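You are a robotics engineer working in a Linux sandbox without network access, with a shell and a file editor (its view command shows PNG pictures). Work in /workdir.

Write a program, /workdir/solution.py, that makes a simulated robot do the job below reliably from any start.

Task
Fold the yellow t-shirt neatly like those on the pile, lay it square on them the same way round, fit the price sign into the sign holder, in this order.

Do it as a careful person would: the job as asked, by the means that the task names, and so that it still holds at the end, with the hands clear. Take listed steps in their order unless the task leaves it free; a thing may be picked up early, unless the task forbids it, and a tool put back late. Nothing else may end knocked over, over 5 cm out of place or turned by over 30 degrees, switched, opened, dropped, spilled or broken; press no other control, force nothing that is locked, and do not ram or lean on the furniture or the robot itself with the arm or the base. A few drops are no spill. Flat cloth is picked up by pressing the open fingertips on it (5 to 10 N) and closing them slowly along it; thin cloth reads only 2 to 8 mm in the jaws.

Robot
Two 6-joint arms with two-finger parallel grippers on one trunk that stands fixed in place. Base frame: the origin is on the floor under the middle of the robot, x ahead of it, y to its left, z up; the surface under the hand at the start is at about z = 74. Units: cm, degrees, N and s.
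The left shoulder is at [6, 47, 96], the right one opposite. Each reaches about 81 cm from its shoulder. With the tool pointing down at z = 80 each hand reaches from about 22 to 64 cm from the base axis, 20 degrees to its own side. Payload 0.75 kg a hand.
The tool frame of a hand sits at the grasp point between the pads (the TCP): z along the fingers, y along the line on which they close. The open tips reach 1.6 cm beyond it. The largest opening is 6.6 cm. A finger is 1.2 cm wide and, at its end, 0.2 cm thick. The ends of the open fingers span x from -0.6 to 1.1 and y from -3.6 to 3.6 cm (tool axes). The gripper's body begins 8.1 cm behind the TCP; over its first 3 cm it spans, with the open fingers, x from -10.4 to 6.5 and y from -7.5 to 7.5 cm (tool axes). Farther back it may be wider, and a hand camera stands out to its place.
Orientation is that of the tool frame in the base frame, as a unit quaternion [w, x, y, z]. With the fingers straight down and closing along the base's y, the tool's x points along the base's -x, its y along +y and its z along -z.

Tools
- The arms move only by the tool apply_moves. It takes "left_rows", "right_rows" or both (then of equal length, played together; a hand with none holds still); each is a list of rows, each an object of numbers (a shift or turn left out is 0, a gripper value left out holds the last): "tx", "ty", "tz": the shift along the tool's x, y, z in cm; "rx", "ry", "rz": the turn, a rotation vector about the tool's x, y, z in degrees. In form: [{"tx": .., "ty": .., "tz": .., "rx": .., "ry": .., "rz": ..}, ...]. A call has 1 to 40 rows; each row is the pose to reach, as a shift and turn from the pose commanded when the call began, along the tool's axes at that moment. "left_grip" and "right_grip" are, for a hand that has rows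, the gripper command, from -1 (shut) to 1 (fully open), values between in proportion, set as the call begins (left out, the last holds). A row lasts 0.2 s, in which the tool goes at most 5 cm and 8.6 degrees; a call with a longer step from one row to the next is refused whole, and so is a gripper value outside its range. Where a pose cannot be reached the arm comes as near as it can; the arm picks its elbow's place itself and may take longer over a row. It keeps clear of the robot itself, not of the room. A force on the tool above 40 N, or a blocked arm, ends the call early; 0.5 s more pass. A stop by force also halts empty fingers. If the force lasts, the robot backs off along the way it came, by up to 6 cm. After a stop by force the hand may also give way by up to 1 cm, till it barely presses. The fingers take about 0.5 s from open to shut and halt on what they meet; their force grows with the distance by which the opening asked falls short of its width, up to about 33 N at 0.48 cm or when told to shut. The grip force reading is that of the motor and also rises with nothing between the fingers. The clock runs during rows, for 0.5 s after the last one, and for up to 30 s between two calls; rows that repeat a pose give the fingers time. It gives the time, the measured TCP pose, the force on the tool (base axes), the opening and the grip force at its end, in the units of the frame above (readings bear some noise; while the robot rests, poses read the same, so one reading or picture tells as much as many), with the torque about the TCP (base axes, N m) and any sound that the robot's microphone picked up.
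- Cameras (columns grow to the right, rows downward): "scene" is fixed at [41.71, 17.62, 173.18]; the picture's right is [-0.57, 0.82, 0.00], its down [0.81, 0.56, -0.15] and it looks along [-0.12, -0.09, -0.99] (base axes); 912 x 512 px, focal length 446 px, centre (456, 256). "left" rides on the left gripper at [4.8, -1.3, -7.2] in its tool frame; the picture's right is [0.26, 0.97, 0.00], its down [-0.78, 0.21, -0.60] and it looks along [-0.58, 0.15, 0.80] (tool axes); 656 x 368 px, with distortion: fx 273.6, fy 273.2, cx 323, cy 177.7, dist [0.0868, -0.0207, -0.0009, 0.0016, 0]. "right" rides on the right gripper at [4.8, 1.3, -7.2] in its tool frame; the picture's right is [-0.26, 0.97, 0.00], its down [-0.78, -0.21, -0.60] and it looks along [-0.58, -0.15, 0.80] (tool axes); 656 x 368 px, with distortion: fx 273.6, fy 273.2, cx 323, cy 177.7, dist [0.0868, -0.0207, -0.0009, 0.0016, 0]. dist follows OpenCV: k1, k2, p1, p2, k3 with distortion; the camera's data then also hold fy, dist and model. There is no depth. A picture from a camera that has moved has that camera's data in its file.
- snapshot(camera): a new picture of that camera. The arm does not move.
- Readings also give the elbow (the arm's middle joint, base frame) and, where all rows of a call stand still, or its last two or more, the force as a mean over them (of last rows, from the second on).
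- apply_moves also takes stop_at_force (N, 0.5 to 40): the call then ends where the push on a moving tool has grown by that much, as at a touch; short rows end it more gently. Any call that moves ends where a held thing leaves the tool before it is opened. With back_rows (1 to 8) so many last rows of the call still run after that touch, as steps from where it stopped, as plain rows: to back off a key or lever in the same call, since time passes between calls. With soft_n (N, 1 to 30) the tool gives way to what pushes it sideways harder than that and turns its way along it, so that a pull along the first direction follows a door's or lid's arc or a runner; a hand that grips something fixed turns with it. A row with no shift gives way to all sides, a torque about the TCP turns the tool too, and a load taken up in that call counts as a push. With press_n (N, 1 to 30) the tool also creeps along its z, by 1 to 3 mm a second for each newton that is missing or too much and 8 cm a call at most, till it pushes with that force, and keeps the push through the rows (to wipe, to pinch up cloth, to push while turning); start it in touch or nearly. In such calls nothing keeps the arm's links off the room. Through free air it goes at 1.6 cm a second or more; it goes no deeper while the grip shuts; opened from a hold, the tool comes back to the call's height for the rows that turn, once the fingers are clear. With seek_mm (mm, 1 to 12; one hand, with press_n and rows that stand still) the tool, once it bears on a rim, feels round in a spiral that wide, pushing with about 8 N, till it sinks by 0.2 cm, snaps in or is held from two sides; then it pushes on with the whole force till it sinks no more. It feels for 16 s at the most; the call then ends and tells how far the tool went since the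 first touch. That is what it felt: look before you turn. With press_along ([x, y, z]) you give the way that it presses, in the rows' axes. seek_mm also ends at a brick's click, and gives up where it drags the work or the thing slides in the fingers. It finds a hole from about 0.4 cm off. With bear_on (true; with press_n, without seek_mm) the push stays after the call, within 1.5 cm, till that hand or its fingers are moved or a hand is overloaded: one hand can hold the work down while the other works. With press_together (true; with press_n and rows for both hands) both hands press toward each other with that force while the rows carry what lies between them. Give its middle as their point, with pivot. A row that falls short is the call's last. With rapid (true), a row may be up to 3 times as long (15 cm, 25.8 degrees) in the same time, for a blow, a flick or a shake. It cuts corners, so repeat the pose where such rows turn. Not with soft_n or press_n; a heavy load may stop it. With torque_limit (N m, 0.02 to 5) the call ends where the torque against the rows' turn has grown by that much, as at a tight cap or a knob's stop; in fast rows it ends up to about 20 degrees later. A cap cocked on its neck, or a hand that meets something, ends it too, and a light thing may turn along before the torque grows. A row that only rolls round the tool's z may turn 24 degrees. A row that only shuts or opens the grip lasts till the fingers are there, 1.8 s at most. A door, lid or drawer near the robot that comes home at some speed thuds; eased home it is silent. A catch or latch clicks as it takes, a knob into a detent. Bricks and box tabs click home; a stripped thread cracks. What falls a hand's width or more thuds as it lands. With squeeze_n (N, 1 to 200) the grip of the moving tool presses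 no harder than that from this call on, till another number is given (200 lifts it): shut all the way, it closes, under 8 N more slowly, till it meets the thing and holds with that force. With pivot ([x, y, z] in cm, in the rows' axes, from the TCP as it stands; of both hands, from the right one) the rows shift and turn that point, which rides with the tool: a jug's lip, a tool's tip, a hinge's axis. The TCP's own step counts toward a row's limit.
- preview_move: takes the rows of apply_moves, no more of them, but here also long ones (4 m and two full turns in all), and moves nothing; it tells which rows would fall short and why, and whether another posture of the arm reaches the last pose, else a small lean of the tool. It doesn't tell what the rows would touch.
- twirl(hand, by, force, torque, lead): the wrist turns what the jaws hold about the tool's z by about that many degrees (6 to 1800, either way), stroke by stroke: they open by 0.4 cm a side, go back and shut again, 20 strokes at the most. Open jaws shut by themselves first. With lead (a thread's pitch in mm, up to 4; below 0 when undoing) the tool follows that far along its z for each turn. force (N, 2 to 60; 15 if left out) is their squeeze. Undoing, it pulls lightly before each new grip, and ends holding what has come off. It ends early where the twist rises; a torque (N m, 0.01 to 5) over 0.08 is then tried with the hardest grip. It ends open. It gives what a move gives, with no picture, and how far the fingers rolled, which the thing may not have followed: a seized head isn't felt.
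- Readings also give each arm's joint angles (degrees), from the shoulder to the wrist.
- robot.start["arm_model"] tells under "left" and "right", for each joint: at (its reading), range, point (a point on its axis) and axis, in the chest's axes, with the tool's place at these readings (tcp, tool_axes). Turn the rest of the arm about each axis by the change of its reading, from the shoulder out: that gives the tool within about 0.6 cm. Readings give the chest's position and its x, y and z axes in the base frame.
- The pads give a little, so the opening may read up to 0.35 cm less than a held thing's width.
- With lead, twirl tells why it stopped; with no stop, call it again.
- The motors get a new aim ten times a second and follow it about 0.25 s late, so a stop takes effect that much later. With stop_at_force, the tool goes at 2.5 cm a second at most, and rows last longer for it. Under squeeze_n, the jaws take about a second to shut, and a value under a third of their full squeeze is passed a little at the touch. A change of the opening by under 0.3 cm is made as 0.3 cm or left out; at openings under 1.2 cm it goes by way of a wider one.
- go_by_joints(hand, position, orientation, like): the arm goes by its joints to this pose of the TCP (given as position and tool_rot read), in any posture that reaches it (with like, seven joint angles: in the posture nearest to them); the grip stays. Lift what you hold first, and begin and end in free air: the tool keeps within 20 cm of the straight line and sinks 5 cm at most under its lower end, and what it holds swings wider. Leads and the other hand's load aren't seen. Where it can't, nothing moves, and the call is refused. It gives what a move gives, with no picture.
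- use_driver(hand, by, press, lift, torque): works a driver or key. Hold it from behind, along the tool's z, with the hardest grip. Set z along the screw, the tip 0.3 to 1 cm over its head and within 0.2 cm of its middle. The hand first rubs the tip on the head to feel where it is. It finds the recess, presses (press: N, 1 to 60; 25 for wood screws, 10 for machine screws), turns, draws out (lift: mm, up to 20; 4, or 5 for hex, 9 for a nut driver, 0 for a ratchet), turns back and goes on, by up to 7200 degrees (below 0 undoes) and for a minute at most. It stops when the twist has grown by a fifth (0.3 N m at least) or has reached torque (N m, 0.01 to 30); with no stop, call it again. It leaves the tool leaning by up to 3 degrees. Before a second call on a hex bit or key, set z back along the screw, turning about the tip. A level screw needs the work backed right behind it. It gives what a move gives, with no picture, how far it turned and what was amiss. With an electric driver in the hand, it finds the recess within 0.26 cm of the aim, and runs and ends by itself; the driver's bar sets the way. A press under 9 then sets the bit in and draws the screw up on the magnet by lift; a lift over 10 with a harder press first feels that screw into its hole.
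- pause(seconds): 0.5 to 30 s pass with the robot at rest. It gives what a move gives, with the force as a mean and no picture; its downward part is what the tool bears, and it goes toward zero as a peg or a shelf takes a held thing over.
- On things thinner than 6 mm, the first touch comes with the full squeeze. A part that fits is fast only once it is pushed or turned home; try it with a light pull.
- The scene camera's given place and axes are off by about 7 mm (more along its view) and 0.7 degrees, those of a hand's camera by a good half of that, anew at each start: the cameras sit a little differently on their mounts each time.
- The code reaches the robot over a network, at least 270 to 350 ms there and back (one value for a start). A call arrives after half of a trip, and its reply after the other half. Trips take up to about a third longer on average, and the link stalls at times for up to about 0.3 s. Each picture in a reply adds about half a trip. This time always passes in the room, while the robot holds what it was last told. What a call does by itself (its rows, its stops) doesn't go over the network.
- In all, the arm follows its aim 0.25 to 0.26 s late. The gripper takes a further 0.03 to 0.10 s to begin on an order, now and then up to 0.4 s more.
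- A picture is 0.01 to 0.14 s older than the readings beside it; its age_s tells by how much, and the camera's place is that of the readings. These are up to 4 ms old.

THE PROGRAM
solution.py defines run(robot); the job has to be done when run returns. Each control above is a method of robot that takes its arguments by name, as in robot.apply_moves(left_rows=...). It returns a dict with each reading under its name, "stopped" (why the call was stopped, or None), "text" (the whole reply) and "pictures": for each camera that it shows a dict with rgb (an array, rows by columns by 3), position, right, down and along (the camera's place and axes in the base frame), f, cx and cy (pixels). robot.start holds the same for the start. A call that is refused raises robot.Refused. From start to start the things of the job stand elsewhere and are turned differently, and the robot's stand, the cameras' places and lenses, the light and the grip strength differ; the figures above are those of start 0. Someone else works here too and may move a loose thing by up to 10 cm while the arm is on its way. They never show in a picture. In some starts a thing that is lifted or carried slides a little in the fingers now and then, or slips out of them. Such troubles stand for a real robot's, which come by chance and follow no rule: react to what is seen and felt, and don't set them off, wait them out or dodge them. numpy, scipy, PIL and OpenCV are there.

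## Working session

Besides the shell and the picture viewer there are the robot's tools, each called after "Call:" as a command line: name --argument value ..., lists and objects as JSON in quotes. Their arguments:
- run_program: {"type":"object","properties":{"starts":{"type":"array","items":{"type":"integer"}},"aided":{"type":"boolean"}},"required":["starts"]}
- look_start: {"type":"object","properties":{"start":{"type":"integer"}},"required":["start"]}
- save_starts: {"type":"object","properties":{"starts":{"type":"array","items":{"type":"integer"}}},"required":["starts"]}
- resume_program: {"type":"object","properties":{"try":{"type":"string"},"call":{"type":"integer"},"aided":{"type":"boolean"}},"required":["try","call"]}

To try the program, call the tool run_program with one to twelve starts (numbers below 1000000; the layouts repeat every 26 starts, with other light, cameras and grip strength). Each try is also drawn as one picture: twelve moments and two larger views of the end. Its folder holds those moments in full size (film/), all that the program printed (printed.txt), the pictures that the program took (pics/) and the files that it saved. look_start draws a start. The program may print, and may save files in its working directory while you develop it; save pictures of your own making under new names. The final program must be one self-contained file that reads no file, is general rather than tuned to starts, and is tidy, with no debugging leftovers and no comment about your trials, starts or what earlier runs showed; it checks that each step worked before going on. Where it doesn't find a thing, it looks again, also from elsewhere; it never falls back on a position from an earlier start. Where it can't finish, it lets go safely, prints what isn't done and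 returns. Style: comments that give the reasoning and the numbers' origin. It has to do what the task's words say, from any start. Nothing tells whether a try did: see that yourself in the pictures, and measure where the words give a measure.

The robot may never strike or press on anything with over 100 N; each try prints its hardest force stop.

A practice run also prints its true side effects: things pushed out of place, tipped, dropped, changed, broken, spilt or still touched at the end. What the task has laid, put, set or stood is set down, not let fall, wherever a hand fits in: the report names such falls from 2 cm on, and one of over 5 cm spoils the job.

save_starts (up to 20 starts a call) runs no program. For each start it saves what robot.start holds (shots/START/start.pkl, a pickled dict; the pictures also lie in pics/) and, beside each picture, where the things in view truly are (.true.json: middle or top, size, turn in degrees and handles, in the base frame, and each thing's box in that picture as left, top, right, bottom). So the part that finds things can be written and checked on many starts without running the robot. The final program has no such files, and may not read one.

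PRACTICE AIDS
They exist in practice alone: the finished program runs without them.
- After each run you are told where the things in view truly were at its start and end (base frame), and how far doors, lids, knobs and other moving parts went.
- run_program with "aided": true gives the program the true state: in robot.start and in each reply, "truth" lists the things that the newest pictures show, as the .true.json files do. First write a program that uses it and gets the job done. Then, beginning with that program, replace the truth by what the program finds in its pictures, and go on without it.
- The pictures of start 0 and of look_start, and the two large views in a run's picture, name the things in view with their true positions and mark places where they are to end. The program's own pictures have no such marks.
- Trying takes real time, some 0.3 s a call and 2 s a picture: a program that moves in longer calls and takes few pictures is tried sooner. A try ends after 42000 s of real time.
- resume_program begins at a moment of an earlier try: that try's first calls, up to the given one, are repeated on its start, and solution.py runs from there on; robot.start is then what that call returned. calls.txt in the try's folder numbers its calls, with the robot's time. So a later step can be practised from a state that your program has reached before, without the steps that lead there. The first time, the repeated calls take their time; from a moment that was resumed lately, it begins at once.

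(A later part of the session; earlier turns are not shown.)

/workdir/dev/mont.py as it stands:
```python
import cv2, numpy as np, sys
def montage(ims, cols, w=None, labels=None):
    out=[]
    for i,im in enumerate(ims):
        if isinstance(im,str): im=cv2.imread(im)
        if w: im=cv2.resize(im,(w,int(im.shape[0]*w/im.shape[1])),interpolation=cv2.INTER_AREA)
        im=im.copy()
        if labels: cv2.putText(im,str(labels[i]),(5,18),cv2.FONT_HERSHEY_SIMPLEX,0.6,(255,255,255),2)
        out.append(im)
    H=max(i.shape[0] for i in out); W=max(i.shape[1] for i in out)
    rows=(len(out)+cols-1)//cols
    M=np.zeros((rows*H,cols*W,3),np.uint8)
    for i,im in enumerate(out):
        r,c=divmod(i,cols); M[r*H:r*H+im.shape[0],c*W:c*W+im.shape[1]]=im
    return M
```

```bash
cd /workdir && cat src/p2.py src/p4.py
```

```text
# ---------------------------------------------------------------- arms

UPPER_ARM, FOREARM, HAND = 30.59, 30.0, 20.0      # from the robot's arm model


def aim(heading, tilt=0.0):
    """The tool pointing down, then tipped toward the heading; its jaws close level, across it."""
    z = way(heading) * np.sin(np.radians(tilt)) - UP * np.cos(np.radians(tilt))
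    y = way(heading + 90)
    return Rot.from_matrix(np.stack([np.cross(y, z), y, z], 1))


def bearing(hand, point):
    return heading_of(point - SHOULDER[hand])


def distance(hand, points):
    return np.linalg.norm((points - SHOULDER[hand])[..., :2], axis=-1)


def reach(z, tilt=None):
    """How far from its shoulder a hand gets at height z, with that tilt or else with the best.

    The shoulder's stop leaves the elbow 30.23 out and at z = 100.65 at the lowest.
    """
    if tilt is None:
        return 30.23 + np.sqrt(np.maximum((FOREARM + HAND) ** 2 - (z - 100.65) ** 2, 0))
    t = np.radians(tilt)
    return 30.23 + HAND * np.sin(t) + np.sqrt(np.maximum(FOREARM ** 2 - (z + HAND * np.cos(t) - 100.65) ** 2, 0))


def forearm(hand, point, turn):
    """For a pose of the tool: the reach to spare (cm) and the direction of the forearm."""
    wrist = point - HAND * turn.apply(UP) - SHOULDER[hand]
    out, span = np.hypot(*wrist[:2]), np.linalg.norm(wrist)
    rise = np.arctan2(wrist[2], out)
    straight = UPPER_ARM + FOREARM
    spare = straight - span if rise > np.radians(8.75) else FOREARM - np.hypot(out - 30.23, wrist[2] - 4.65)
    span = min(span, straight - 0.01)
    rise += np.arccos((UPPER_ARM ** 2 + span ** 2 - FOREARM ** 2) / (2 * UPPER_ARM * span))
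    return spare, unit(wrist - UPPER_ARM * (unit(at(wrist, 0)) * np.cos(rise) + UP * np.sin(rise)))


def posture(hand, point, turn):
    """The reach to spare (cm) and the bend of the wrist (degrees, below 0 if bent upward)."""
    spare, direction = forearm(hand, point, turn)
    along = turn.apply(UP)
    bend = np.degrees(np.arccos(np.clip(direction @ along, -1, 1)))
    return spare, np.copysign(bend, np.cross(direction, along) @ way(bearing(hand, point) + 90))


def swung(pose, pivot, axis, angle):
    turn = Rot.from_rotvec(axis * angle, degrees=True)
    return pivot + turn.apply(pose[0] - pivot), turn * pose[1]


def rolled(hand, pose, angle):
    """The pose after a turn of the forearm about its length."""
    return swung(pose, pose[0] - HAND * pose[1].apply(UP), forearm(hand, *pose)[1], angle)


def true_pose(hand, read, errors):
    """Where a tool is that is read at a pose, given the errors (waist, forearm, x, y) of its arm."""
    point, turn = swung(rolled(hand, read, errors[1]), SHOULDER[hand], UP, errors[0])
    return point + at(errors[2:], 0), turn


def read_pose(hand, true, errors):
    return rolled(hand, swung((true[0] - at(errors[2:], 0), true[1]), SHOULDER[hand], UP, -errors[0]), -errors[1])


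def leaned(hand, point, turn, spare=1.2, wish=0.0):
    """The pose, with the tool tipped away from the shoulder enough to reach the point, and on
    to the lean wished for, as long as the wrist stays bent: a straight one may roll the forearm over."""
    axis = way(bearing(hand, point) - 90)
    for lean in np.arange(0, 125, 1.5):
        option = Rot.from_rotvec(axis * lean, degrees=True) * turn
        room, bend = posture(hand, point, option)
        if bend < 15 or (bend < 114 and room >= spare and lean >= wish):     # the wrist's stop is at 126
            break
    return point, option


def radial(hand, point, tilt=0.0, twist=0.0):
    """The easiest pose at a point: the tool in the arm's own plane, twisted about its length."""
    return leaned(hand, point, aim(bearing(hand, point) + twist), wish=tilt)


def carrying(hand, point, tilt=0.0, twist=0.0):
    """A pose for carrying cloth, aimed higher by the sag of the arm: 2 cm when it is stretched."""
    out = distance(hand, point)
    point = point + UP * 2 * ramp(out, 50, 78)
    point = point - way(bearing(hand, point)) * max(out - reach(point[2]) + 1, 0)
    return radial(hand, point, tilt, np.clip(twist, -160, 160))


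def touching(point, heading, tilt):
    """The pose in which both fingertips rest on a surface at that point."""
    turn = aim(heading, tilt)
    return point - TIP * turn.apply(UP) + UP * 0.5 * np.sin(np.radians(tilt)), turn


def level(hand, point, heading, least=0.0):
    """Heading and tilt for fingertips resting at a point, as near as can be to the heading wished
    for or its opposite. Beyond 50 degrees of tilt the hand's camera would touch the surface."""
    outward, options = bearing(hand, point), []
    for heading in np.linspace(nearest_turn(heading, outward), outward, 9):
        for tilt in np.arange(least, 48, 2.5):
            spare, bend = posture(hand, *touching(point, heading, tilt))
            if spare >= 1 and abs(bend) > 12:
                return heading, tilt
            options.append((spare, heading, tilt))
    return max(options)[1:]


def between(hand, a, b, share):
    """A pose on the way from a to b. Lean and twist are blended as seen from the arm's plane,
    for a nearly straight wrist that has to lean sideways makes the forearm roll over."""
    def parts(point, turn):
        own = Rot.from_euler("z", -bearing(hand, point), degrees=True) * turn * aim(0).inv()
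        x, y, z = own.apply(UP)
        lean = vec(-y, x, 0) * np.arccos(np.clip(z, -1, 1)) / max(np.hypot(x, y), 1e-9)
        return lean + UP * (Rot.from_rotvec(lean).inv() * own).as_rotvec()[2]

    point = a[0] + (b[0] - a[0]) * share
    mixed = parts(*a) * (1 - share) + parts(*b) * share
    return point, (Rot.from_euler("z", bearing(hand, point), degrees=True) * Rot.from_rotvec(at(mixed, 0))
                   * Rot.from_rotvec(UP * mixed[2]) * aim(0))


class Arms:
    """Moves the hands through poses (point, rotation) given in the base frame."""

    def __init__(self, robot):
        self.robot, self.reply = robot, robot.start
        self.errors = {hand: np.zeros(4) for hand in HANDS}
        self.aimed = {hand: self.pose(hand) for hand in HANDS}

    def reading(self, hand):
        w, x, y, z = self.reply[hand + "_tool_rot"]
        return np.array(self.reply[hand + "_position"], float), Rot.from_quat([x, y, z, w])

    def pose(self, hand):
        return true_pose(hand, self.reading(hand), self.errors[hand])

    def told(self, hand, pose):
        return read_pose(hand, pose, self.errors[hand])

    def set_errors(self, hand, errors):
        self.aimed[hand] = true_pose(hand, self.told(hand, self.aimed[hand]), errors)
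        self.errors[hand] = errors

    def tip(self, hand):
        point, turn = self.pose(hand)
        return point + TIP * turn.apply(UP)

    def lag(self, hand):
        """Where the hand is, less where it is told to be: the soft joints trail and sag."""
        return self.pose(hand)[0] - self.aimed[hand][0]

    def opening(self, hand):
        return self.reply[hand + "_opening"]

    def play(self, rows, jaws=None, **options):
        """One row for each pose, jaws being openings in cm. True if all rows ran to their end."""
        for first in range(0, len(next(iter(rows.values()))), 40):
            call = {hand + "_grip": float(np.clip(width / 3.3 - 1, -1, 1)) for hand, width in (jaws or {}).items()}
            for hand, poses in rows.items():
                origin, axes = self.told(hand, self.aimed[hand])
                steps = [[*axes.inv().apply(point - origin), *(axes.inv() * turn).as_rotvec(degrees=True)]
                         for point, turn in (self.told(hand, pose) for pose in poses[first:first + 40])]
                call[hand + "_rows"] = [dict(zip(("tx", "ty", "tz", "rx", "ry", "rz"), np.round(step, 3).tolist()))
                                        for step in steps]
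            self.reply = self.robot.apply_moves(**call, **options)
            cut = bool(self.reply["stopped"]) or "out of reach" in self.reply["text"]
            for hand, poses in rows.items():
                self.aimed[hand] = poses[first:first + 40][-1]
            self.note(rows)  #DEV
            for hand in rows:
                if cut or "press_n" in options or "soft_n" in options:
                    self.aimed[hand] = self.pose(hand)
            if cut:
                return False
        return True

    def cut_up(self, routes, step, keep_in_reach):
        rows = {hand: [] for hand in routes}
        last = dict(self.aimed)
        for goals in zip(*routes.values()):
            goals = dict(zip(routes, goals))
            # A row may turn by 8.6 degrees at most.
            count = max(max(np.linalg.norm(point - last[hand][0]) / step,
                            np.degrees((last[hand][1].inv() * turn).magnitude()) / 7.5)
                        for hand, (point, turn) in goals.items())
            count = max(1, int(np.ceil(count - 1e-6)))
            for hand, goal in goals.items():
                for i in range(1, count):
                    pose = between(hand, last[hand], goal, i / count)
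                    short = keep_in_reach and posture(hand, *pose)[0] < 0.8
                    rows[hand].append(leaned(hand, *pose, spare=0.8) if short else pose)
                rows[hand].append(goal)
            last.update(goals)
        return rows

    def move(self, routes, jaws=None, step=4.5, hold=0, stops=0, **options):
        """Take each hand along its list of poses, in rows of that step, then hold for some rows.

        A call ends at a row that falls short, so the rest is sent again. After a stop that is
        done only so many times, at half the speed, and not if a hand has lost what it held.
        """
        routes = self.cut_up(routes, step, True)
        for attempt in range(5):
            rows = self.cut_up(routes, step, False)
            if self.play({hand: poses + poses[-1:] * hold for hand, poses in rows.items()}, jaws, **options):
                return True
            misses = sum(np.linalg.norm([point - self.pose(hand)[0] for point, _ in poses], axis=1)
                         for hand, poses in routes.items())
            rest = misses.argmin() + 2
            if self.reply["stopped"]:
                stops, step = stops - 1 if all(self.opening(hand) > HELD for hand in routes) else -1, step / 2
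            if stops < 0 or rest >= len(misses):
                break
            routes = {hand: poses[rest:] for hand, poses in routes.items()}
            for hand, poses in routes.items():
                if attempt and f"{hand} hand out of reach" in self.reply["text"] and poses[0][0][2] > 87:
                    self.jump(hand, poses[0])
        return False

    def go(self, hand, *poses, jaws=None, **options):
        return self.move({hand: poses}, None if jaws is None else {hand: jaws}, **options)

    def settle(self, hand, pose, tries=3, **options):
        """Go to a pose, then aim past it by as much as the hand trails."""
        self.go(hand, pose, **options)
        for _ in range(tries):
            miss = pose[0] - self.pose(hand)[0]
            if np.linalg.norm(miss) < 0.15:
                break
            self.go(hand, (self.aimed[hand][0] + 0.8 * miss, pose[1]), hold=1)

    def creep(self, hand, pose, heights, **options):
        """Pass these heights over a pose in a straight line, making up at each for what the hand has
        missed: the joints' friction takes it 1 cm aside as it begins to rise or sink. False if stopped."""
        return all(self.go(hand, (self.aimed[hand][0] + 0.9 * (pose[0] + UP * height - self.pose(hand)[0]), pose[1]),
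                           step=1, hold=1, **options) for height in heights)

    def touch_down(self, poses, jaws):
        """Bring the open fingertips from above to where they just touch, at these poses."""
        self.move({hand: [leaned(hand, point + UP * height, turn, 0.6) for height in (7, 2.4)]
                   for hand, (point, turn) in poses.items()}, jaws)
        self.move({hand: [(point - at(self.lag(hand), -0.3), turn)] for hand, (point, turn) in poses.items()}, step=0.8)

    def lift(self, hands, height, **options):
        return self.move({hand: [leaned(hand, self.aimed[hand][0] + UP * height, self.aimed[hand][1])] for hand in hands}, **options)

    def set_jaws(self, jaws, **options):
        return self.play({hand: [self.aimed[hand]] for hand in jaws}, jaws, **options)

    def pressing(self, hand, force):
        """The options for a call that presses straight down."""
        return {"press_n": force, "press_along": self.aimed[hand][1].inv().apply(-UP).tolist()}

    def press(self, hand, force):
        """Press straight down, till the hand sinks no more."""
        for _ in range(3):
            before = self.pose(hand)[0][2]
            self.play({hand: [self.aimed[hand]] * 5}, **self.pressing(hand, force))
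            if before - self.pose(hand)[0][2] < 0.9:
                return

    def jump(self, hand, pose):
        """Go by the joints, elbow up and forearm unrolled; this also frees a locked, straight arm."""
        point, turn = self.told(hand, pose)
        x, y, z, w = turn.as_quat().tolist()
        waist = bearing(hand, pose[0]) * (1 if hand == "right" else -1)
        try:
            self.reply = self.robot.go_by_joints(hand=hand, position=point.tolist(), orientation=[w, x, y, z],
                                                 like=[float(waist), 0, 0, 90, 0, float(posture(hand, *pose)[1]), 0])
        except self.robot.Refused:
            self.play(self.cut_up(self.cut_up({hand: [pose]}, 4.5, True), 4.5, False))
            return
        self.aimed[hand] = self.pose(hand) if self.reply["stopped"] else pose
        self.note([hand])  #DEV

    def park(self, hands=HANDS):
        """Lift the hands and swing them out to the sides, out of the scene camera's view."""
        lifts = {hand: [leaned(hand, at(self.aimed[hand][0], max(self.aimed[hand][0][2], 96)), self.aimed[hand][1])]
                 for hand in hands if self.pose(hand)[0][2] < 95}
        if lifts:
            self.move(lifts)
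        for hand in hands:
            pose = radial(hand, SHOULDER[hand] + way(30 if hand == "left" else -30) * 30 + UP * 14)
            if np.linalg.norm(self.pose(hand)[0] - pose[0]) > 5:
                self.jump(hand, pose)



# ---------------------------------------------------------------- planning

RUN_UP = 2.8                    # a push starts this far from the pile, clear of the shirt's edge


def offsets(heading, aheads, lefts):
    """Offsets in a thing's frame as an array that can be added to many origins at once."""
    points = [way(heading) * ahead + way(heading + 90) * left for ahead in aheads for left in lefts]
    return np.reshape(points, (len(points), -1, 3))


def rotated(points, headings):
    return way(headings) * points[..., :1] + way(headings + 90) * points[..., 1:2]


def follow(pile, contacts, shifts, inertia):
    """The pile's origins and headings at five stages, as a point of it is moved by each shift.

    Moved off its middle it swings round; inertia (cm2) tells how little, as measured.
    """
    headings, stages = np.full(len(shifts), pile.heading), []
    for share in np.linspace(0.2, 1, 5):
        levers = rotated(contacts, headings)
        headings = headings + np.degrees(np.cross(levers, shifts / 5)[:, 2] / (inertia + np.sum(levers ** 2, 1)))
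        stages.append((pile.to_base(contacts) + shifts * share - rotated(contacts, headings), headings))
    return stages


class Stroke(NamedTuple):
    """A straight move of one hand that takes the pile along, to that place."""
    hand: str
    start: np.ndarray
    shift: np.ndarray
    heading: float
    pile: Place


class Room:
    """The table and what stands on it: tells where the shirt can be laid and pinched."""
    GRID = np.stack(np.meshgrid(np.arange(20.0, 72), np.arange(-25.0, 52), 0.0, indexing="ij"), -1).reshape(-1, 3)

    def __init__(self, view, holder, sign, pile):
        self.holder, self.sign, self.pile = holder, sign, pile
        table = table_top(view)
        self.edge = Chart.POINTS[table][:, 0].min()
        self.unseen = ~view.sees(Chart.POINTS + UP * TABLE)
        self.off_table = ~table & ~self.unseen
        cloth = ndimage.binary_dilation(ndimage.binary_fill_holes(Chart.of(view, "cloth", TABLE) > 0.5), iterations=8)
        clutter = table & ~cloth & (Chart.of(view, "table", TABLE) < 0.3) & (self.to_pile(Chart.POINTS) > 2)
        clutter &= (self.to_holder(Chart.POINTS) > 3) & (self.to_sign(Chart.POINTS) > 4)
        clutter = ndimage.binary_opening(clutter, iterations=5)
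        self.gaps = ndimage.distance_transform_edt(~clutter) * Chart.STEP if clutter.any() else np.full(table.shape, 99.0)

    def with_things(self, **places):
        room = copy.copy(self)
        vars(room).update(places)
        return room

    def to_pile(self, points):
        return self.pile.outside(points, PILE_LONG, PILE_WIDE)

    def to_holder(self, points):
        return self.holder.outside(points, HOLDER_LONG, HOLDER_WIDE)

    def to_sign(self, points):
        return np.linalg.norm((points - self.sign.origin)[..., :2], axis=-1) - SIGN_WIDE / 2

    def to_clutter(self, points):
        return Chart.read(self.gaps, points)

    def height(self, points, margin=0.0):
        """The top of whatever is at these points, or within the margin of them."""
        return np.select([self.to_clutter(points) <= margin, self.to_sign(points) < margin,
                          self.to_pile(points) < margin, self.to_holder(points) < margin],
                         [TABLE + 10, TABLE + SIGN_HIGH, PILE_TOP, HOLDER_TOP], TABLE)

    def pinch_room(self, hand, points):
        """The room to spare (cm) for a pinch at these points; below 0 there is none."""
        surface = np.where(self.to_pile(points) < 0, PILE_TOP, TABLE)
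        out = distance(hand, points)
        back = (SHOULDER[hand] - points) * vec(1, 1, 0) / out[..., None]
        best = -9.0
        for tilt in (0, 20, 30, 40, 47):
            sin, cos = np.sin(np.radians(tilt)), np.cos(np.radians(tilt))
            z = surface + TIP * cos + 0.5 * sin
            spare = reach(z, tilt) + TIP * sin - out - 1.3
            for behind in (8.1, 11.1):            # the gripper's body, 6.5 cm deep, must clear things
                under = points + back * ((behind + TIP) * sin + 6.5 * cos)
                spare = np.where(z + behind * cos - 6.5 * sin < self.height(under, 2.5) + 1, -9, spare)
            best = np.maximum(best, spare)
        return np.minimum.reduce([best, np.abs(self.to_pile(points)) - 3.5, self.to_holder(points) - 4.5,
                                  self.to_sign(points) - 8, self.to_clutter(points) - 6,
                                  points[..., 0] - self.edge - 3, out - 24])

    def heap_place(self):
        """Where the heap's right sleeve should be pinched, with the heap to the left of it."""
        body = self.GRID + offsets(0, (-7, 7), (7, 14, 21))
        spare = np.minimum.reduce([self.pinch_room("right", self.GRID), self.pinch_room("left", self.GRID + way(80) * 21),
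                                   self.to_pile(self.GRID) - 3.5, self.to_pile(body).min(0),
                                   self.to_holder(body).min(0), body[..., 0].min(0) - self.edge])
        cost = np.linalg.norm(self.GRID - vec(self.edge + 12, 14, 0), axis=1) - 5 * np.minimum(spare, 3)
        return self.GRID[(cost + 30 * Chart.read(self.unseen, body).mean(0)).argmin()]

    def flat_place(self):
        """The cost of the best place for the spread shirt, and that place: the middle of its hem."""
        right_room = np.minimum(self.pinch_room("right", self.GRID), self.to_pile(self.GRID) - 3.5)
        seams, right_room, options = self.GRID[right_room > -2], right_room[right_room > -2], []
        for heading in range(-75, 21, 5):
            u, v = way(heading), way(heading + 90)
            hem = seams + v * SEAM - u * HALF
            hands = hem + u * SPREAD_FROM[0] + v * SPREAD_FROM[1]
            body = hem + offsets(heading, (0, 7, 14, 22), (-16, -8, 0, 8, 16))
            overhang = self.edge - body[..., 0].min(0)
            spare = np.minimum.reduce([
                right_room, self.pinch_room("left", seams + 2 * SEAM * v), self.to_pile(body).min(0) - 1,
                self.to_holder(body).min(0) - 1, 8 - overhang, hem[:, 0] - self.edge - 3, body[..., 0].min(0) - 22,
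                self.to_clutter(hem + offsets(heading, (0, 16, 32), (-20, 0, 20))).min(0) - 2,
                self.to_sign(hands + offsets(heading, (22, 31), (-SLEEVE, -10, 0))).min(0) - 7,
                reach(108) - 1 - distance("right", hands - 3 * u - SLEEVE * v),
                reach(82) - distance("left", hands + 30 * u + SLEEVE * v)])
            cost = (-3 * np.minimum(spare, 2.5) - 10 * np.minimum(spare, 0) + 0.5 * np.maximum(overhang, 0) + 3 * np.maximum(overhang - 3, 0)
                    + 6 * Chart.read(self.unseen, body).mean(0) + abs(heading) / 30)
            options.append((cost.min(), heading, Place(hem[cost.argmin()], heading)))
        return min(options)[::2]

    def doubled_cost(self):
        """How near the doubled shirt comes to other things as it is laid on the pile."""
        swept = Place(self.pile(*DOUBLED), self.pile.heading).to_base(combinations((-2, 8, 16, 24), range(-24, 25, 4), [0]))
        return 3 * max(3 - self.to_sign(swept).min(), 0) + max(1 - self.to_clutter(swept).min(), 0)

    @staticmethod
    def lay_cost(origins, headings):
        """How ill the hands would reach a pile at these places, to lay the shirt on it."""
        def spare(hand, ahead, left, longest):
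            return longest - distance(hand, origins + rotated(vec(DOUBLED[0] + ahead, left), headings))

        spares = [spare("left", TRAIL, DOUBLED[1] + SEAM, reach(101)), spare("right", TRAIL, DOUBLED[1] - SEAM, reach(104))]
        for hand, along in (("right", FAR_PINCH), ("left", NEAR_PINCH)):
            spares += [spare(hand, along, -6.5, reach(83, 55)), spare(hand, along, 9.6, reach(94)), spare(hand, along, -6, reach(115))]
        # An arm that comes along the crease is in the other hand's way.
        crossing = bearing("right", origins + rotated(vec(6, -CREASE), headings)) - headings
        least = np.minimum.reduce(spares)
        short = np.maximum(-least, 0)
        return np.maximum(1.5 - least, 0) + 4 * short + 2 * short ** 2 + np.maximum(22 - crossing, 0) ** 2 / 20

    def keeps_clear(self, stages):
        """Whether the pile passes these stages without meeting anything or leaving the table."""
        def gaps(origins, headings):
            rim = origins + np.vstack([offsets(headings, np.linspace(-11.4, 11.4, 9), (-9.4, 9.4)),
                                       offsets(headings, (-11.4, 11.4), np.linspace(-7, 7, 7))])
            return np.minimum.reduce([self.to_holder(rim), self.to_sign(rim) - 2, self.to_clutter(rim) - 1]).min(0)

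        least = min(0.6, gaps(self.pile.origin, self.pile.heading)[0])
        origins, headings = stages[-1]
        on_table = ~Chart.read(self.off_table, origins + offsets(headings, (-8, 8), (-6, 6))).any(0)
        return on_table & np.all([gaps(*stage) >= least for stage in stages], 0)

    def push_home(self, home):
        """The push on a side of the pile that brings it nearest to its home, or None.

        The fingers slide along a side with little friction, so pushes are square to it and short.
        """
        normals, asides, lengths = combinations((0, -90, 90), np.arange(-7, 7.1, 1), range(2, 8)).T
        inward, levers = self.pile.heading + normals, way(normals + 90) * asides[:, None]
        starts = self.pile.to_base(levers - way(normals) * vec(PILE_LONG, PILE_WIDE, 0) / 2)
        shifts = way(inward) * lengths[:, None]
        stages = follow(self.pile, levers, shifts, 75)
        origins, headings = stages[-1]
        misses = np.hypot(np.linalg.norm(origins - home.origin, axis=1), wrap(headings - home.heading) / 6)
        free, options = self.keeps_clear(stages), []
        for hand in HANDS:
            # The gripper's body clears the packet if it points at the side to within 35 degrees.
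            tool = inward + np.clip(wrap(bearing(hand, starts) - inward), -35, 35)
            behind = starts - RUN_UP * way(inward) - way(tool) * vec(0, 2, 5, 9)[:, None, None]
            good = free & (distance(hand, starts + shifts - 15 * way(tool)) < 57.5) & (np.abs(wrap(tool - bearing(hand, starts))) < 45)
            good &= (self.to_holder(behind[:2]).min(0) > 1.8) & (self.to_sign(behind).min(0) > 5) & (self.to_clutter(behind).min(0) > 6)
            cost = np.where(good, misses + np.abs(asides) / 10, np.inf)
            k = cost.argmin()
            options.append((cost[k], Stroke(hand, starts[k], shifts[k], tool[k], Place(origins[k], headings[k]))))
        cost, stroke = min(options, key=lambda option: option[0])
        return stroke if cost < np.hypot(*home.gap(self.pile) / vec(1, 6)) - 0.3 else None

    def return_cost(self, home):
        """Grows with the number of pushes that take the pile home from here."""
        room = self
        for count in range(5):
            if home.near(room.pile, *MAY_STAY):
                return 1.2 * count
            stroke = room.push_home(home)
            if stroke is None:
                break
            room = room.with_things(pile=stroke.pile)
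        return 8 if home.near(room.pile, 4.2, 25) else 30

    def cost(self, home):
        """How hard the job is with the pile where it stands."""
        return self.lay_cost(self.pile.origin, self.pile.heading) + self.flat_place()[0] + self.doubled_cost() + self.return_cost(home)

    def plan(self, home, drags=2):
        """The cost of the best plan with up to so many drags of the pile, and its first drag or None."""
        table = combinations(range(-6, 7, 3), (-5, -2.5, 0, 2.5, 5), [0], np.arange(-18, 5, 1.5), np.arange(-21, 19, 1.5), [0])
        contacts, shifts = table[:, :3], table[:, 3:]
        stages, starts = follow(self.pile, contacts, shifts, 144), self.pile.to_base(contacts)
        origins, headings = stages[-1]
        outs = np.array([np.maximum(distance(hand, starts), distance(hand, starts + shifts)) for hand in HANDS])
        away = np.maximum(np.linalg.norm(origins - home.origin, axis=1) / MAY_STAY[0], np.abs(wrap(headings - home.heading)) / MAY_STAY[1])
        # Beyond 72 cm from the shoulder the fingertips slide over the pile without taking it along.
        effort = (2 + 0.2 * np.linalg.norm(shifts, axis=1) + 0.15 * np.linalg.norm(contacts, axis=1) + 1.5 * (away > 0.85)
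                  + 8 * np.maximum(outs.min(0) - 71.3, 0) ** 2 + 99 * ~self.keeps_clear(stages))
        costs, strokes, plans = effort + self.lay_cost(origins, headings), [], [(self.cost(home), None)]
        # The full cost is slow to reckon. It is taken for six places well apart, and for more
        # between them only while there is no good plan.
        nearest = np.full(len(costs), np.inf)
        for apart in [3] * 6 + [1.2] * 24:
            k = np.where(nearest < apart, np.inf, costs).argmin()
            if apart < 3 and min(plan[0] for plan in plans) < max(12, costs[k] + 2):
                break
            hand = HANDS[outs[:, k].argmin()]
            stroke = Stroke(hand, starts[k], shifts[k], bearing(hand, starts[k]), Place(origins[k], headings[k]))
            strokes.append((effort[k], stroke))
            plans.append((effort[k] + self.with_things(pile=stroke.pile).cost(home), stroke))
            nearest = np.minimum(nearest, np.linalg.norm(origins - origins[k], axis=1))
        if drags > 1 and min(plan[0] for plan in plans) > 12:
            plans += [(cost + self.with_things(pile=stroke.pile).plan(home, 1)[0], stroke) for cost, stroke in strokes[:6]]
        return min(plans, key=lambda plan: plan[0])

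    def ease(self, pose):
        """The room to spare (cm; 10 degrees count as 1) for the right hand in a pose near the table."""
        point, turn = pose
        spare, bend = posture("right", point, turn)
        body = point + turn.apply(combinations((-10.4, -2, 6.5), (-7.5, 0, 7.5), [-8.1]))
        tops = np.where(self.to_pile(body) < 1, STACK_TOP, self.with_things(sign=self.pile).height(body, 1))
        twist = wrap(heading_of(turn.apply([0, 1, 0])) - 90 - bearing("right", point))
        wrist = point - HAND * turn.apply(UP)     # it has to keep clear of the shoulder and of the trunk
        return min(spare - 0.5, (bend - 20) / 10, (114 - bend) / 10, (160 - abs(twist)) / 10, (body[:, 2] - tops).min() - 0.5,
                   distance("right", wrist) - 22, np.hypot(wrist[0], wrist[1] / 1.5) - 22)

    def sign_aside(self):
        """A place for the sign that is out of the way: at the table's edge, to the holder's right."""
        return Place(vec(self.edge + 4.5, self.holder.origin[1] - 12, 0), self.holder.heading)
```

```bash
cd /workdir && cp solution.py /tmp/solution_047.py && rm -rf /tmp/src_047 && cp -r src /tmp/src_047 && mkdir -p keep && cp solution.py keep/solution_047.py
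```

```text
(no output)
```

Call:
run_program --starts '[234,235,236,237,238,239,240,241,242,243,244,245]'

```text
start 234: the program ran to its end; ended at 365 s after 202 calls; force stops 0; side effects: none; picture: runs/047_start234/film.png
truly, at the start (base frame, cm): yellow t-shirt middle [47.8, 38.2, 77.2], its own corners (two of the hem, then the upper outer ends) [[39.8, 35.8, 74.2], [46.5, 38.4, 74.2], [53.7, 28.5, 74.1], [41.3, 44.9, 74.1]], the middle of its top edge [55.8, 36.6, 74.5], 19% lying open; price sign middle [32.0, -7.2, 76.5], turned -63.0 degrees; sign holder top [33.5, 1.0, 74.6], turned -90.0 degrees; folded yellow t-shirt middle [50.3, 3.6, 77.1], turned -86.0 degrees; folded yellow t-shirt middle [50.3, 4.1, 75.0], turned -89.0 degrees; lacquer tin middle [41.0, -26.0, 77.1], turned 0.0 degrees; lacquer tin middle [42.0, -36.0, 77.1], turned 0.0 degrees
truly, at the end (base frame, cm): yellow t-shirt middle [51.9, 2.0, 79.8], its own corners (two of the hem, then the upper outer ends) [[62.8, -0.3, 78.3], [60.8, -1.6, 78.3], [50.5, 5.7, 80.4], [50.8, 0.7, 78.2]], the middle of its top edge [62.3, 2.9, 80.0], 25% lying open; price sign middle [33.5, 1.1, 77.1], turned -90.0 degrees; sign holder top [33.5, 1.0, 74.6], turned -90.0 degrees; lacquer tin middle [40.5, -46.0, 77.1], turned 0.0 degrees; striped napkin middle [45.9, 71.3, 76.5], its own corners [[38.1, 72.8, 74.1], [42.1, 65.0, 74.2], [41.5, 62.2, 74.1], [56.1, 75.6, 75.0]], 19% lying open; lacquer tin middle [42.0, -36.0, 77.1], turned 0.0 degrees
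Done: the t-shirt lies folded on the pile, and the price sign is in its holder.

start 235: the program ran to its end; ended at 407 s after 233 calls; force stops 0; side effects: none; picture: runs/047_start235/film.png
truly, at the start (base frame, cm): yellow t-shirt middle [54.6, 22.5, 77.2], its own corners (two of the hem, then the upper outer ends) [[46.5, 24.6, 74.2], [53.6, 23.4, 74.2], [54.7, 11.1, 74.1], [52.5, 31.6, 74.1]], the middle of its top edge [60.6, 17.0, 74.5], 19% lying open; price sign middle [40.5, -13.0, 76.5], turned -100.0 degrees; sign holder top [38.5, -4.0, 74.6], turned -90.0 degrees; folded yellow t-shirt middle [57.2, -1.8, 77.1], turned -76.0 degrees; folded yellow t-shirt middle [57.1, -0.9, 75.0], turned -78.0 degrees; lacquer tin middle [46.0, -31.0, 77.1], turned 0.0 degrees; lacquer tin middle [47.0, -41.0, 77.1], turned 0.0 degrees
truly, at the end (base frame, cm): yellow t-shirt middle [54.3, -0.8, 79.5], its own corners (two of the hem, then the upper outer ends) [[66.0, 6.5, 75.2], [63.4, -1.1, 78.3], [51.1, 1.5, 79.2], [56.2, -3.2, 78.2]], the middle of its top edge [63.3, 0.2, 79.2], 28% lying open; price sign middle [38.6, -3.9, 77.1], turned -91.0 degrees; sign holder top [38.5, -4.0, 74.6], turned -90.0 degrees; lacquer tin middle [45.5, -51.0, 77.1], turned 0.0 degrees; striped napkin middle [50.9, 66.3, 76.5], its own corners [[43.1, 67.8, 74.1], [47.1, 60.0, 74.2], [46.5, 57.2, 74.1], [61.1, 70.6, 75.0]], 19% lying open; lacquer tin middle [47.0, -41.0, 77.1], turned 0.0 degrees
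Done: the t-shirt lies folded on the pile, and the price sign is in its holder.

start 236: the program ran to its end; ended at 385 s after 202 calls; force stops 0; side effects: none; picture: runs/047_start236/film.png
truly, at the start (base frame, cm): yellow t-shirt middle [53.9, 14.6, 77.2], its own corners (two of the hem, then the upper outer ends) [[45.9, 12.1, 74.2], [52.5, 14.8, 74.2], [60.0, 5.0, 74.1], [47.2, 21.2, 74.1]], the middle of its top edge [61.9, 13.2, 74.5], 19% lying open; price sign middle [37.7, -30.6, 76.5], turned -76.0 degrees; sign holder top [33.5, -19.0, 74.6], turned -90.0 degrees; folded yellow t-shirt middle [55.6, -19.7, 77.1], turned -88.0 degrees; folded yellow t-shirt middle [55.5, -19.4, 75.0], turned -91.0 degrees; lacquer tin middle [41.0, -46.0, 77.1], turned 0.0 degrees; lacquer tin middle [42.0, -56.0, 77.1], turned 0.0 degrees
truly, at the end (base frame, cm): yellow t-shirt middle [56.2, -18.5, 79.4], its own corners (two of the hem, then the upper outer ends) [[67.0, -12.9, 78.3], [66.7, -22.3, 79.1], [56.0, -14.8, 79.1], [59.1, -20.5, 78.8]], the middle of its top edge [67.0, -17.4, 79.5], 29% lying open; price sign middle [33.6, -18.9, 77.1], turned -90.0 degrees; sign holder top [33.5, -19.0, 74.6], turned -90.0 degrees; lacquer tin middle [40.5, -66.0, 77.1], turned 0.0 degrees; lacquer tin middle [42.0, -56.0, 77.1], turned 0.0 degrees; lacquer tin middle [41.0, -46.0, 77.1], turned 0.0 degrees; striped napkin middle [45.9, 51.6, 76.1], its own corners [[38.0, 52.8, 74.1], [42.0, 45.0, 74.2], [41.7, 42.0, 74.1], [54.9, 55.1, 75.3]], 21% lying open
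Done: the t-shirt lies folded on the pile, and the price sign is in its holder.

start 237: the program ran to its end; ended at 353 s after 200 calls; force stops 0; side effects: none; picture: runs/047_start237/film.png
truly, at the start (base frame, cm): yellow t-shirt middle [61.9, 24.0, 77.2], its own corners (two of the hem, then the upper outer ends) [[53.6, 24.7, 74.2], [60.8, 24.7, 74.2], [63.8, 12.7, 74.1], [58.3, 32.6, 74.1]], the middle of its top edge [68.7, 19.6, 74.5], 19% lying open; price sign middle [35.1, -24.3, 76.5], turned -67.0 degrees; sign holder top [38.5, -14.0, 74.6], turned -90.0 degrees; folded yellow t-shirt middle [55.4, -16.3, 77.1], turned -72.0 degrees; folded yellow t-shirt middle [55.2, -15.6, 75.0], turned -75.0 degrees; lacquer tin middle [46.0, -41.0, 77.1], turned 0.0 degrees
truly, at the end (base frame, cm): yellow t-shirt middle [53.9, -14.8, 79.5], its own corners (two of the hem, then the upper outer ends) [[64.2, -11.5, 78.3], [61.8, -20.8, 79.7], [55.9, -11.7, 79.2], [56.1, -18.3, 78.4]], the middle of its top edge [64.0, -13.6, 79.0], 27% lying open; price sign middle [38.6, -14.0, 77.1], turned -91.0 degrees; sign holder top [38.5, -14.0, 74.6], turned -90.0 degrees; lacquer tin middle [45.5, -61.0, 77.1], turned 0.0 degrees; lacquer tin middle [47.0, -51.0, 77.1], turned 0.0 degrees; striped napkin middle [50.9, 56.3, 76.5], its own corners [[43.1, 57.8, 74.1], [47.0, 50.0, 74.2], [46.5, 47.2, 74.1], [61.1, 60.6, 75.0]], 19% lying open; lacquer tin middle [46.0, -41.0, 77.1], turned 0.0 degrees
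Done: the t-shirt lies folded on the pile, and the price sign is in its holder.

start 238: the program ran to its end; ended at 478 s after 256 calls; force stops 0; side effects: none; picture: runs/047_start238/film.png
truly, at the start (base frame, cm): yellow t-shirt middle [59.2, 42.2, 77.2], its own corners (two of the hem, then the upper outer ends) [[51.1, 40.1, 74.2], [57.9, 42.5, 74.2], [64.9, 32.3, 74.1], [52.8, 49.1, 74.1]], the middle of its top edge [67.1, 40.4, 74.5], 19% lying open; price sign middle [39.5, -7.9, 76.5], turned -74.0 degrees; sign holder top [38.5, 6.0, 74.6], turned -90.0 degrees; lacquer tin middle [46.0, -21.0, 77.1], turned 0.0 degrees; lacquer tin middle [47.0, -31.0, 77.1], turned 0.0 degrees; folded yellow t-shirt middle [66.2, 11.5, 77.1], turned -86.0 degrees; folded yellow t-shirt middle [66.3, 12.0, 75.0], turned -89.0 degrees
truly, at the end (base frame, cm): yellow t-shirt middle [65.8, 14.4, 79.5], its own corners (two of the hem, then the upper outer ends) [[76.1, 17.7, 78.3], [76.9, 7.7, 78.3], [67.8, 18.7, 79.3], [67.9, 11.9, 78.6]], the middle of its top edge [76.0, 13.9, 78.8], 28% lying open; price sign middle [38.6, 6.0, 77.1], turned -90.0 degrees; sign holder top [38.5, 6.0, 74.6], turned -90.0 degrees; lacquer tin middle [45.5, -41.0, 77.1], turned 0.0 degrees; striped napkin middle [50.9, 76.3, 76.5], its own corners [[43.0, 77.8, 74.1], [47.0, 70.0, 74.2], [46.5, 67.3, 74.1], [61.0, 80.6, 75.0]], 19% lying open
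Done: the t-shirt lies folded on the pile, and the price sign is in its holder.

start 239: the program ran to its end; ended at 409 s after 225 calls; force stops 0; side effects: none; picture: runs/047_start239/film.png
truly, at the start (base frame, cm): yellow t-shirt middle [53.8, 39.3, 77.2], its own corners (two of the hem, then the upper outer ends) [[46.8, 34.7, 74.2], [52.4, 39.1, 74.2], [62.2, 31.6, 74.1], [45.6, 43.8, 74.1]], the middle of its top edge [61.9, 40.0, 74.5], 19% lying open; price sign middle [45.1, -11.0, 76.5], turned -122.0 degrees; sign holder top [38.5, 1.0, 74.6], turned -90.0 degrees; lacquer tin middle [46.0, -26.0, 77.1], turned 0.0 degrees; folded yellow t-shirt middle [58.0, 4.3, 77.1], turned -89.0 degrees; folded yellow t-shirt middle [57.8, 4.6, 75.0], turned -92.0 degrees; lacquer tin middle [47.0, -36.0, 77.1], turned 0.0 degrees
truly, at the end (base frame, cm): yellow t-shirt middle [55.6, 2.8, 79.3], its own corners (two of the hem, then the upper outer ends) [[65.6, 6.1, 78.3], [66.3, -1.0, 78.3], [56.0, 7.5, 79.5], [59.4, -1.2, 78.3]], the middle of its top edge [66.2, 2.2, 78.9], 27% lying open; price sign middle [38.4, 0.9, 77.1], turned -90.0 degrees; lacquer tin middle [45.5, -46.0, 77.1], turned 0.0 degrees; striped napkin middle [50.9, 71.3, 76.5], its own corners [[43.0, 72.8, 74.1], [47.0, 65.0, 74.2], [46.5, 62.3, 74.1], [61.0, 75.6, 75.0]], 19% lying open; lacquer tin middle [47.0, -36.0, 77.1], turned 0.0 degrees
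Done: the t-shirt lies folded on the pile, and the price sign is in its holder.

start 240: the program ran to its end; ended at 356 s after 187 calls; force stops 0; side effects: none; picture: runs/047_start240/film.png
truly, at the start (base frame, cm): yellow t-shirt middle [59.9, 24.5, 77.2], its own corners (two of the hem, then the upper outer ends) [[51.6, 24.1, 74.2], [58.7, 25.0, 74.2], [63.3, 13.6, 74.1], [55.2, 32.6, 74.1]], the middle of its top edge [67.3, 21.0, 74.5], 19% lying open; price sign middle [36.8, -11.0, 76.5], turned -74.0 degrees; sign holder top [38.5, -4.0, 74.6], turned -90.0 degrees; folded yellow t-shirt middle [57.5, 2.2, 77.1], turned -90.0 degrees; folded yellow t-shirt middle [57.3, 2.4, 75.0], turned -92.0 degrees; lacquer tin middle [46.0, -31.0, 77.1], turned 0.0 degrees; striped napkin middle [50.9, 66.3, 76.5], its own corners [[43.1, 67.8, 74.1], [47.1, 60.0, 74.2], [46.5, 57.2, 74.1], [61.1, 70.6, 75.0]], 19% lying open; lacquer tin middle [47.0, -41.0, 77.1], turned 0.0 degrees
truly, at the end (base frame, cm): yellow t-shirt middle [57.0, 1.9, 79.4], its own corners (two of the hem, then the upper outer ends) [[66.8, 4.5, 78.3], [68.6, -5.4, 78.3], [60.0, 6.0, 79.1], [59.4, -0.5, 78.3]], the middle of its top edge [67.3, 1.0, 78.9], 27% lying open; price sign middle [38.4, -3.9, 77.1], turned -90.0 degrees; sign holder top [38.5, -4.0, 74.6], turned -90.0 degrees; lacquer tin middle [45.5, -51.0, 77.1], turned 0.0 degrees; striped napkin middle [50.9, 66.3, 76.5], its own corners [[43.1, 67.8, 74.1], [47.1, 60.0, 74.2], [46.5, 57.2, 74.1], [61.1, 70.6, 75.0]], 19% lying open; lacquer tin middle [47.0, -41.0, 77.1], turned 0.0 degrees
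Done: the t-shirt lies folded on the pile, and the price sign is in its holder.

start 241: the program ran to its end; ended at 384 s after 209 calls; force stops 0; side effects: none; picture: runs/047_start241/film.png
truly, at the start (base frame, cm): yellow t-shirt middle [61.1, 19.9, 77.2], its own corners (two of the hem, then the upper outer ends) [[53.1, 17.6, 74.2], [59.8, 20.2, 74.2], [66.9, 10.1, 74.1], [54.6, 26.7, 74.1]], the middle of its top edge [69.0, 18.3, 74.5], 19% lying open; price sign middle [34.3, -19.8, 76.5], turned -118.0 degrees; sign holder top [38.5, -14.0, 74.6], turned -90.0 degrees; folded yellow t-shirt middle [59.7, -13.0, 77.1], turned -108.0 degrees; folded yellow t-shirt middle [59.5, -12.5, 75.0], turned -111.0 degrees; lacquer tin middle [46.0, -41.0, 77.1], turned 0.0 degrees
truly, at the end (base frame, cm): yellow t-shirt middle [56.2, -10.8, 79.4], its own corners (two of the hem, then the upper outer ends) [[67.3, -9.2, 78.3], [65.5, -19.0, 78.3], [58.8, -7.6, 79.1], [57.1, -13.6, 78.7]], the middle of its top edge [66.4, -12.4, 78.8], 28% lying open; price sign middle [38.5, -14.1, 77.1], turned -91.0 degrees; sign holder top [38.5, -14.0, 74.6], turned -90.0 degrees; lacquer tin middle [45.5, -61.0, 77.1], turned 0.0 degrees; lacquer tin middle [47.0, -51.0, 77.1], turned 0.0 degrees; striped napkin middle [50.9, 56.4, 76.5], its own corners [[43.0, 57.8, 74.1], [47.0, 50.0, 74.2], [46.6, 46.9, 74.1], [60.9, 60.6, 75.1]], 19% lying open; lacquer tin middle [46.0, -41.0, 77.1], turned 0.0 degrees
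Done: the t-shirt lies folded on the pile, and the price sign is in its holder.

start 242: the program ran to its end; ended at 438 s after 236 calls; force stops 0; side effects: none; picture: runs/047_start242/film.png
truly, at the start (base frame, cm): yellow t-shirt middle [55.2, 25.8, 77.2], its own corners (two of the hem, then the upper outer ends) [[47.1, 23.6, 74.2], [53.9, 26.1, 74.2], [60.9, 15.9, 74.1], [48.8, 32.7, 74.1]], the middle of its top edge [63.1, 24.0, 74.5], 19% lying open; price sign middle [31.2, -22.5, 76.5], turned -103.0 degrees; sign holder top [33.5, -14.0, 74.6], turned -90.0 degrees; folded yellow t-shirt middle [50.3, -16.3, 77.1], turned -74.0 degrees; folded yellow t-shirt middle [50.1, -15.5, 75.0], turned -77.0 degrees; lacquer tin middle [41.0, -41.0, 77.1], turned 0.0 degrees
truly, at the end (base frame, cm): yellow t-shirt middle [46.5, -15.1, 79.7], its own corners (two of the hem, then the upper outer ends) [[54.7, -16.4, 78.3], [57.4, -16.6, 78.3], [48.7, -12.1, 79.3], [43.6, -19.4, 78.9]], the middle of its top edge [57.4, -13.0, 79.0], 26% lying open; price sign middle [33.4, -13.9, 77.1], turned -90.0 degrees; sign holder top [33.5, -14.0, 74.6], turned -90.0 degrees; lacquer tin middle [40.5, -61.0, 77.1], turned 0.0 degrees; lacquer tin middle [42.0, -51.0, 77.1], turned 0.0 degrees; striped napkin middle [45.9, 56.3, 76.5], its own corners [[38.0, 57.8, 74.1], [42.0, 50.0, 74.2], [41.5, 47.3, 74.1], [56.0, 60.6, 75.0]], 19% lying open; lacquer tin middle [41.0, -41.0, 77.1], turned 0.0 degrees
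Done: the t-shirt lies folded on the pile, and the price sign is in its holder.

start 243: the program ran to its end; ended at 346 s after 188 calls; force stops 0; side effects: none; picture: runs/047_start243/film.png
truly, at the start (base frame, cm): yellow t-shirt middle [61.3, 32.9, 77.2], its own corners (two of the hem, then the upper outer ends) [[53.1, 31.5, 74.2], [60.0, 33.3, 74.2], [66.1, 22.6, 74.1], [55.5, 40.3, 74.1]], the middle of its top edge [69.1, 30.4, 74.5], 19% lying open; price sign middle [34.7, -17.1, 76.5], turned -94.0 degrees; sign holder top [38.5, -4.0, 74.6], turned -90.0 degrees; folded yellow t-shirt middle [59.8, -8.0, 77.1], turned -82.0 degrees; lacquer tin middle [46.0, -31.0, 77.1], turned 0.0 degrees; folded yellow t-shirt middle [59.8, -7.2, 75.0], turned -85.0 degrees
truly, at the end (base frame, cm): yellow t-shirt middle [57.1, -6.7, 79.4], its own corners (two of the hem, then the upper outer ends) [[64.2, -2.9, 78.6], [68.9, -12.9, 78.5], [58.5, -4.4, 79.6], [63.2, -6.7, 78.4]], the middle of its top edge [68.4, -6.3, 78.9], 29% lying open; price sign middle [38.5, -4.1, 77.1], turned -90.0 degrees; sign holder top [38.5, -4.0, 74.6], turned -90.0 degrees; lacquer tin middle [45.5, -51.0, 77.1], turned 0.0 degrees; striped napkin middle [50.9, 66.3, 76.5], its own corners [[43.1, 67.8, 74.1], [47.1, 60.0, 74.2], [46.5, 57.2, 74.1], [61.1, 70.6, 75.0]], 19% lying open; lacquer tin middle [47.0, -41.0, 77.1], turned 0.0 degrees
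Done: the t-shirt lies folded on the pile, and the price sign is in its holder.

start 244: the program ran to its end; ended at 344 s after 191 calls; force stops 0; side effects: none; picture: runs/047_start244/film.png
truly, at the start (base frame, cm): yellow t-shirt middle [62.5, 32.0, 77.2], its own corners (two of the hem, then the upper outer ends) [[54.5, 29.6, 74.2], [61.1, 32.2, 74.2], [68.5, 22.3, 74.1], [55.9, 38.7, 74.1]], the middle of its top edge [70.5, 30.5, 74.5], 19% lying open; price sign middle [38.0, -10.9, 76.5], turned -93.0 degrees; sign holder top [38.5, -4.0, 74.6], turned -90.0 degrees; folded yellow t-shirt middle [55.5, -2.1, 77.1], turned -68.0 degrees; folded yellow t-shirt middle [55.2, -1.8, 75.0], turned -70.0 degrees; lacquer tin middle [46.0, -31.0, 77.1], turned 0.0 degrees; lacquer tin middle [47.0, -41.0, 77.1], turned 0.0 degrees; striped napkin middle [50.9, 66.3, 76.5], its own corners [[43.0, 67.8, 74.1], [47.0, 60.0, 74.2], [46.5, 57.3, 74.1], [61.0, 70.6, 75.0]], 19% lying open
truly, at the end (base frame, cm): yellow t-shirt middle [52.9, -3.0, 79.4], its own corners (two of the hem, then the upper outer ends) [[62.1, 2.0, 78.3], [65.1, -7.2, 78.6], [57.8, -0.8, 78.9], [50.6, -6.9, 79.2]], the middle of its top edge [60.9, 3.7, 79.4], 28% lying open; price sign middle [38.4, -3.9, 77.1], turned -90.0 degrees; sign holder top [38.5, -4.0, 74.6], turned -90.0 degrees; lacquer tin middle [45.5, -51.0, 77.1], turned 0.0 degrees; striped napkin middle [50.9, 66.3, 76.5], its own corners [[43.0, 67.8, 74.1], [47.0, 60.0, 74.2], [46.5, 57.3, 74.1], [61.0, 70.6, 75.0]], 19% lying open; lacquer tin middle [47.0, -41.0, 77.1], turned 0.0 degrees
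Done: the t-shirt lies folded on the pile, and the price sign is in its holder.

start 245: the program ran to its end; ended at 321 s after 179 calls; force stops 0; side effects: none; picture: runs/047_start245/film.png
truly, at the start (base frame, cm): yellow t-shirt middle [52.9, 33.3, 77.2], its own corners (two of the hem, then the upper outer ends) [[45.1, 30.4, 74.2], [51.6, 33.5, 74.2], [59.6, 24.1, 74.1], [45.9, 39.5, 74.1]], the middle of its top edge [61.0, 32.4, 74.5], 19% lying open; price sign middle [38.1, -16.8, 76.5], turned -93.0 degrees; sign holder top [38.5, -4.0, 74.6], turned -90.0 degrees; folded yellow t-shirt middle [57.9, -4.1, 77.1], turned -88.0 degrees; folded yellow t-shirt middle [57.7, -3.7, 75.0], turned -91.0 degrees; lacquer tin middle [46.0, -31.0, 77.1], turned 0.0 degrees
truly, at the end (base frame, cm): yellow t-shirt middle [56.9, -4.0, 79.4], its own corners (two of the hem, then the upper outer ends) [[67.9, 0.0, 78.3], [67.9, -8.7, 78.7], [59.0, -0.9, 79.7], [58.2, -4.8, 78.2]], the middle of its top edge [66.7, -3.7, 78.8], 29% lying open; price sign middle [38.4, -4.0, 77.1], turned -90.0 degrees; lacquer tin middle [45.5, -51.0, 77.1], turned 0.0 degrees; striped napkin middle [50.9, 66.3, 76.5], its own corners [[43.1, 67.8, 74.1], [47.1, 60.0, 74.2], [46.5, 57.2, 74.1], [61.1, 70.6, 75.0]], 19% lying open; lacquer tin middle [47.0, -41.0, 77.1], turned 0.0 degrees
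Done: the t-shirt lies folded on the pile, and the price sign is in its holder.
```

```bash
cd /workdir; ls runs/047_start235 runs/047_start235/pics | head -80; cat dev/un.py; cat dev/fc.py
```

```text
runs/047_start235:
calls.txt
film
film.png
pics
printed.txt
solution.py

runs/047_start235/pics:
000_left.json
000_left.png
000_right.json
000_right.png
000_scene.json
000_scene.png
004_scene.json
004_scene.png
007_scene.json
007_scene.png
009_scene.json
009_scene.png
011_scene.json
011_scene.png
013_scene.json
013_scene.png
018_scene.json
018_scene.png
019_scene.json
019_scene.png
020_scene.json
020_scene.png
023_right.json
023_right.png
033_right.json
033_right.png
066_scene.json
066_scene.png
067_scene.json
067_scene.png
069_scene.json
069_scene.png
079_scene.json
079_scene.png
082_scene.json
082_scene.png
091_scene.json
091_scene.png
092_scene.json
092_scene.png
094_scene.json
094_scene.png
119_scene.json
119_scene.png
121_scene.json
121_scene.png
163_scene.json
163_scene.png
165_scene.json
165_scene.png
182_scene.json
182_scene.png
206_scene.json
206_scene.png
207_scene.json
207_scene.png
209_scene.json
209_scene.png
217_scene.json
217_scene.png
218_scene.json
218_scene.png
224_right.json
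224_right.png
229_right.json
229_right.png
262_right.json
262_right.png
"""un.py run "starts" what(flat,doubled,packet,end) [scale] [cols]: pictures of an unaided run in the pile's frame."""
import sys,glob,re,json,pickle,os,numpy as np,cv2; sys.path.insert(0,'/workdir/dev')
from mont import montage
from pk import *
def V(f):
    p=load(f); v=View(p); v.rgb=p['rgb']; return v
def stages(d):
    if os.path.exists(d+'/un.pkl'): return pickle.load(open(d+'/un.pkl','rb'))
    fs=sorted(glob.glob(d+'/pics/*_scene.png')); num=[int(f.split('/')[-1][:3]) for f in fs]
    rights=[int(f.split('/')[-1][:3]) for f in glob.glob(d+'/pics/*_right.png')]
    gaps=[i for i in range(1,len(fs)) if num[i]-num[i-1]>=20 and not any(num[i-1]<r<num[i] for r in rights)]
    out={'end':fs[-1]}
    if gaps:
        g=gaps[0]; P=None
        for k in (g-2,g-3,g-1):
            P=find_pile(V(fs[k]))
            if P: break
        out.update(pile=(P.origin,P.heading),bare=fs[k],flat=fs[g])
        if len(gaps)>1: out['doubled']=fs[gaps[1]]
        if len(gaps)>2: out['packet']=fs[gaps[-1]]
    pickle.dump(out,open(d+'/un.pkl','wb')); return out
if __name__=='__main__':
    run=sys.argv[1]; s=float(sys.argv[4]) if len(sys.argv)>4 else 11; L=[]
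    for n in sys.argv[2].split():
        S=stages(f'/workdir/runs/{run}_start{n}')
        for w in sys.argv[3].split(','):
            if w not in S or 'pile' not in S: continue
            P=Place(*S['pile']); v=V(S[w])
            if w=='flat': im=rect(v,Place(P(3,22),P.heading),74.5,s/2,(36,36))
            else: im=rect(v,P,77.5 if w=='bare' else 79.8,s,(16,23 if w=='doubled' else 16))
            L.append((im,n))
    cv2.imwrite('/workdir/view/a.jpg',montage([a for a,_ in L],int(sys.argv[5]) if len(sys.argv)>5 else 6,None,[b for _,b in L]))
"""fc.py run "starts": crop of the packet from the large end view of film.png"""
import sys,cv2,numpy as np; sys.path.insert(0,'/workdir/dev')
from mont import montage
L=[];N=sys.argv[2].split()
for n in N:
    im=cv2.imread(f'/workdir/runs/{sys.argv[1]}_start{n}/film.png')[620:980,:640]
    h=cv2.cvtColor(cv2.GaussianBlur(im,(0,0),2),cv2.COLOR_BGR2HSV); m=((h[...,0]>17)&(h[...,0]<30)&(h[...,1]>110)&(h[...,2]>110)).astype(np.float32)
    m=cv2.blur(m,(50,50)); y,x=np.unravel_index(m.argmax(),m.shape)
    p=cv2.copyMakeBorder(im,100,100,100,100,cv2.BORDER_CONSTANT)
    L.append(cv2.resize(p[y:y+200,x:x+200],None,fx=2.2,fy=2.2,interpolation=cv2.INTER_CUBIC))
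cv2.imwrite('/workdir/view/a.jpg',montage(L,4,None,N))
```

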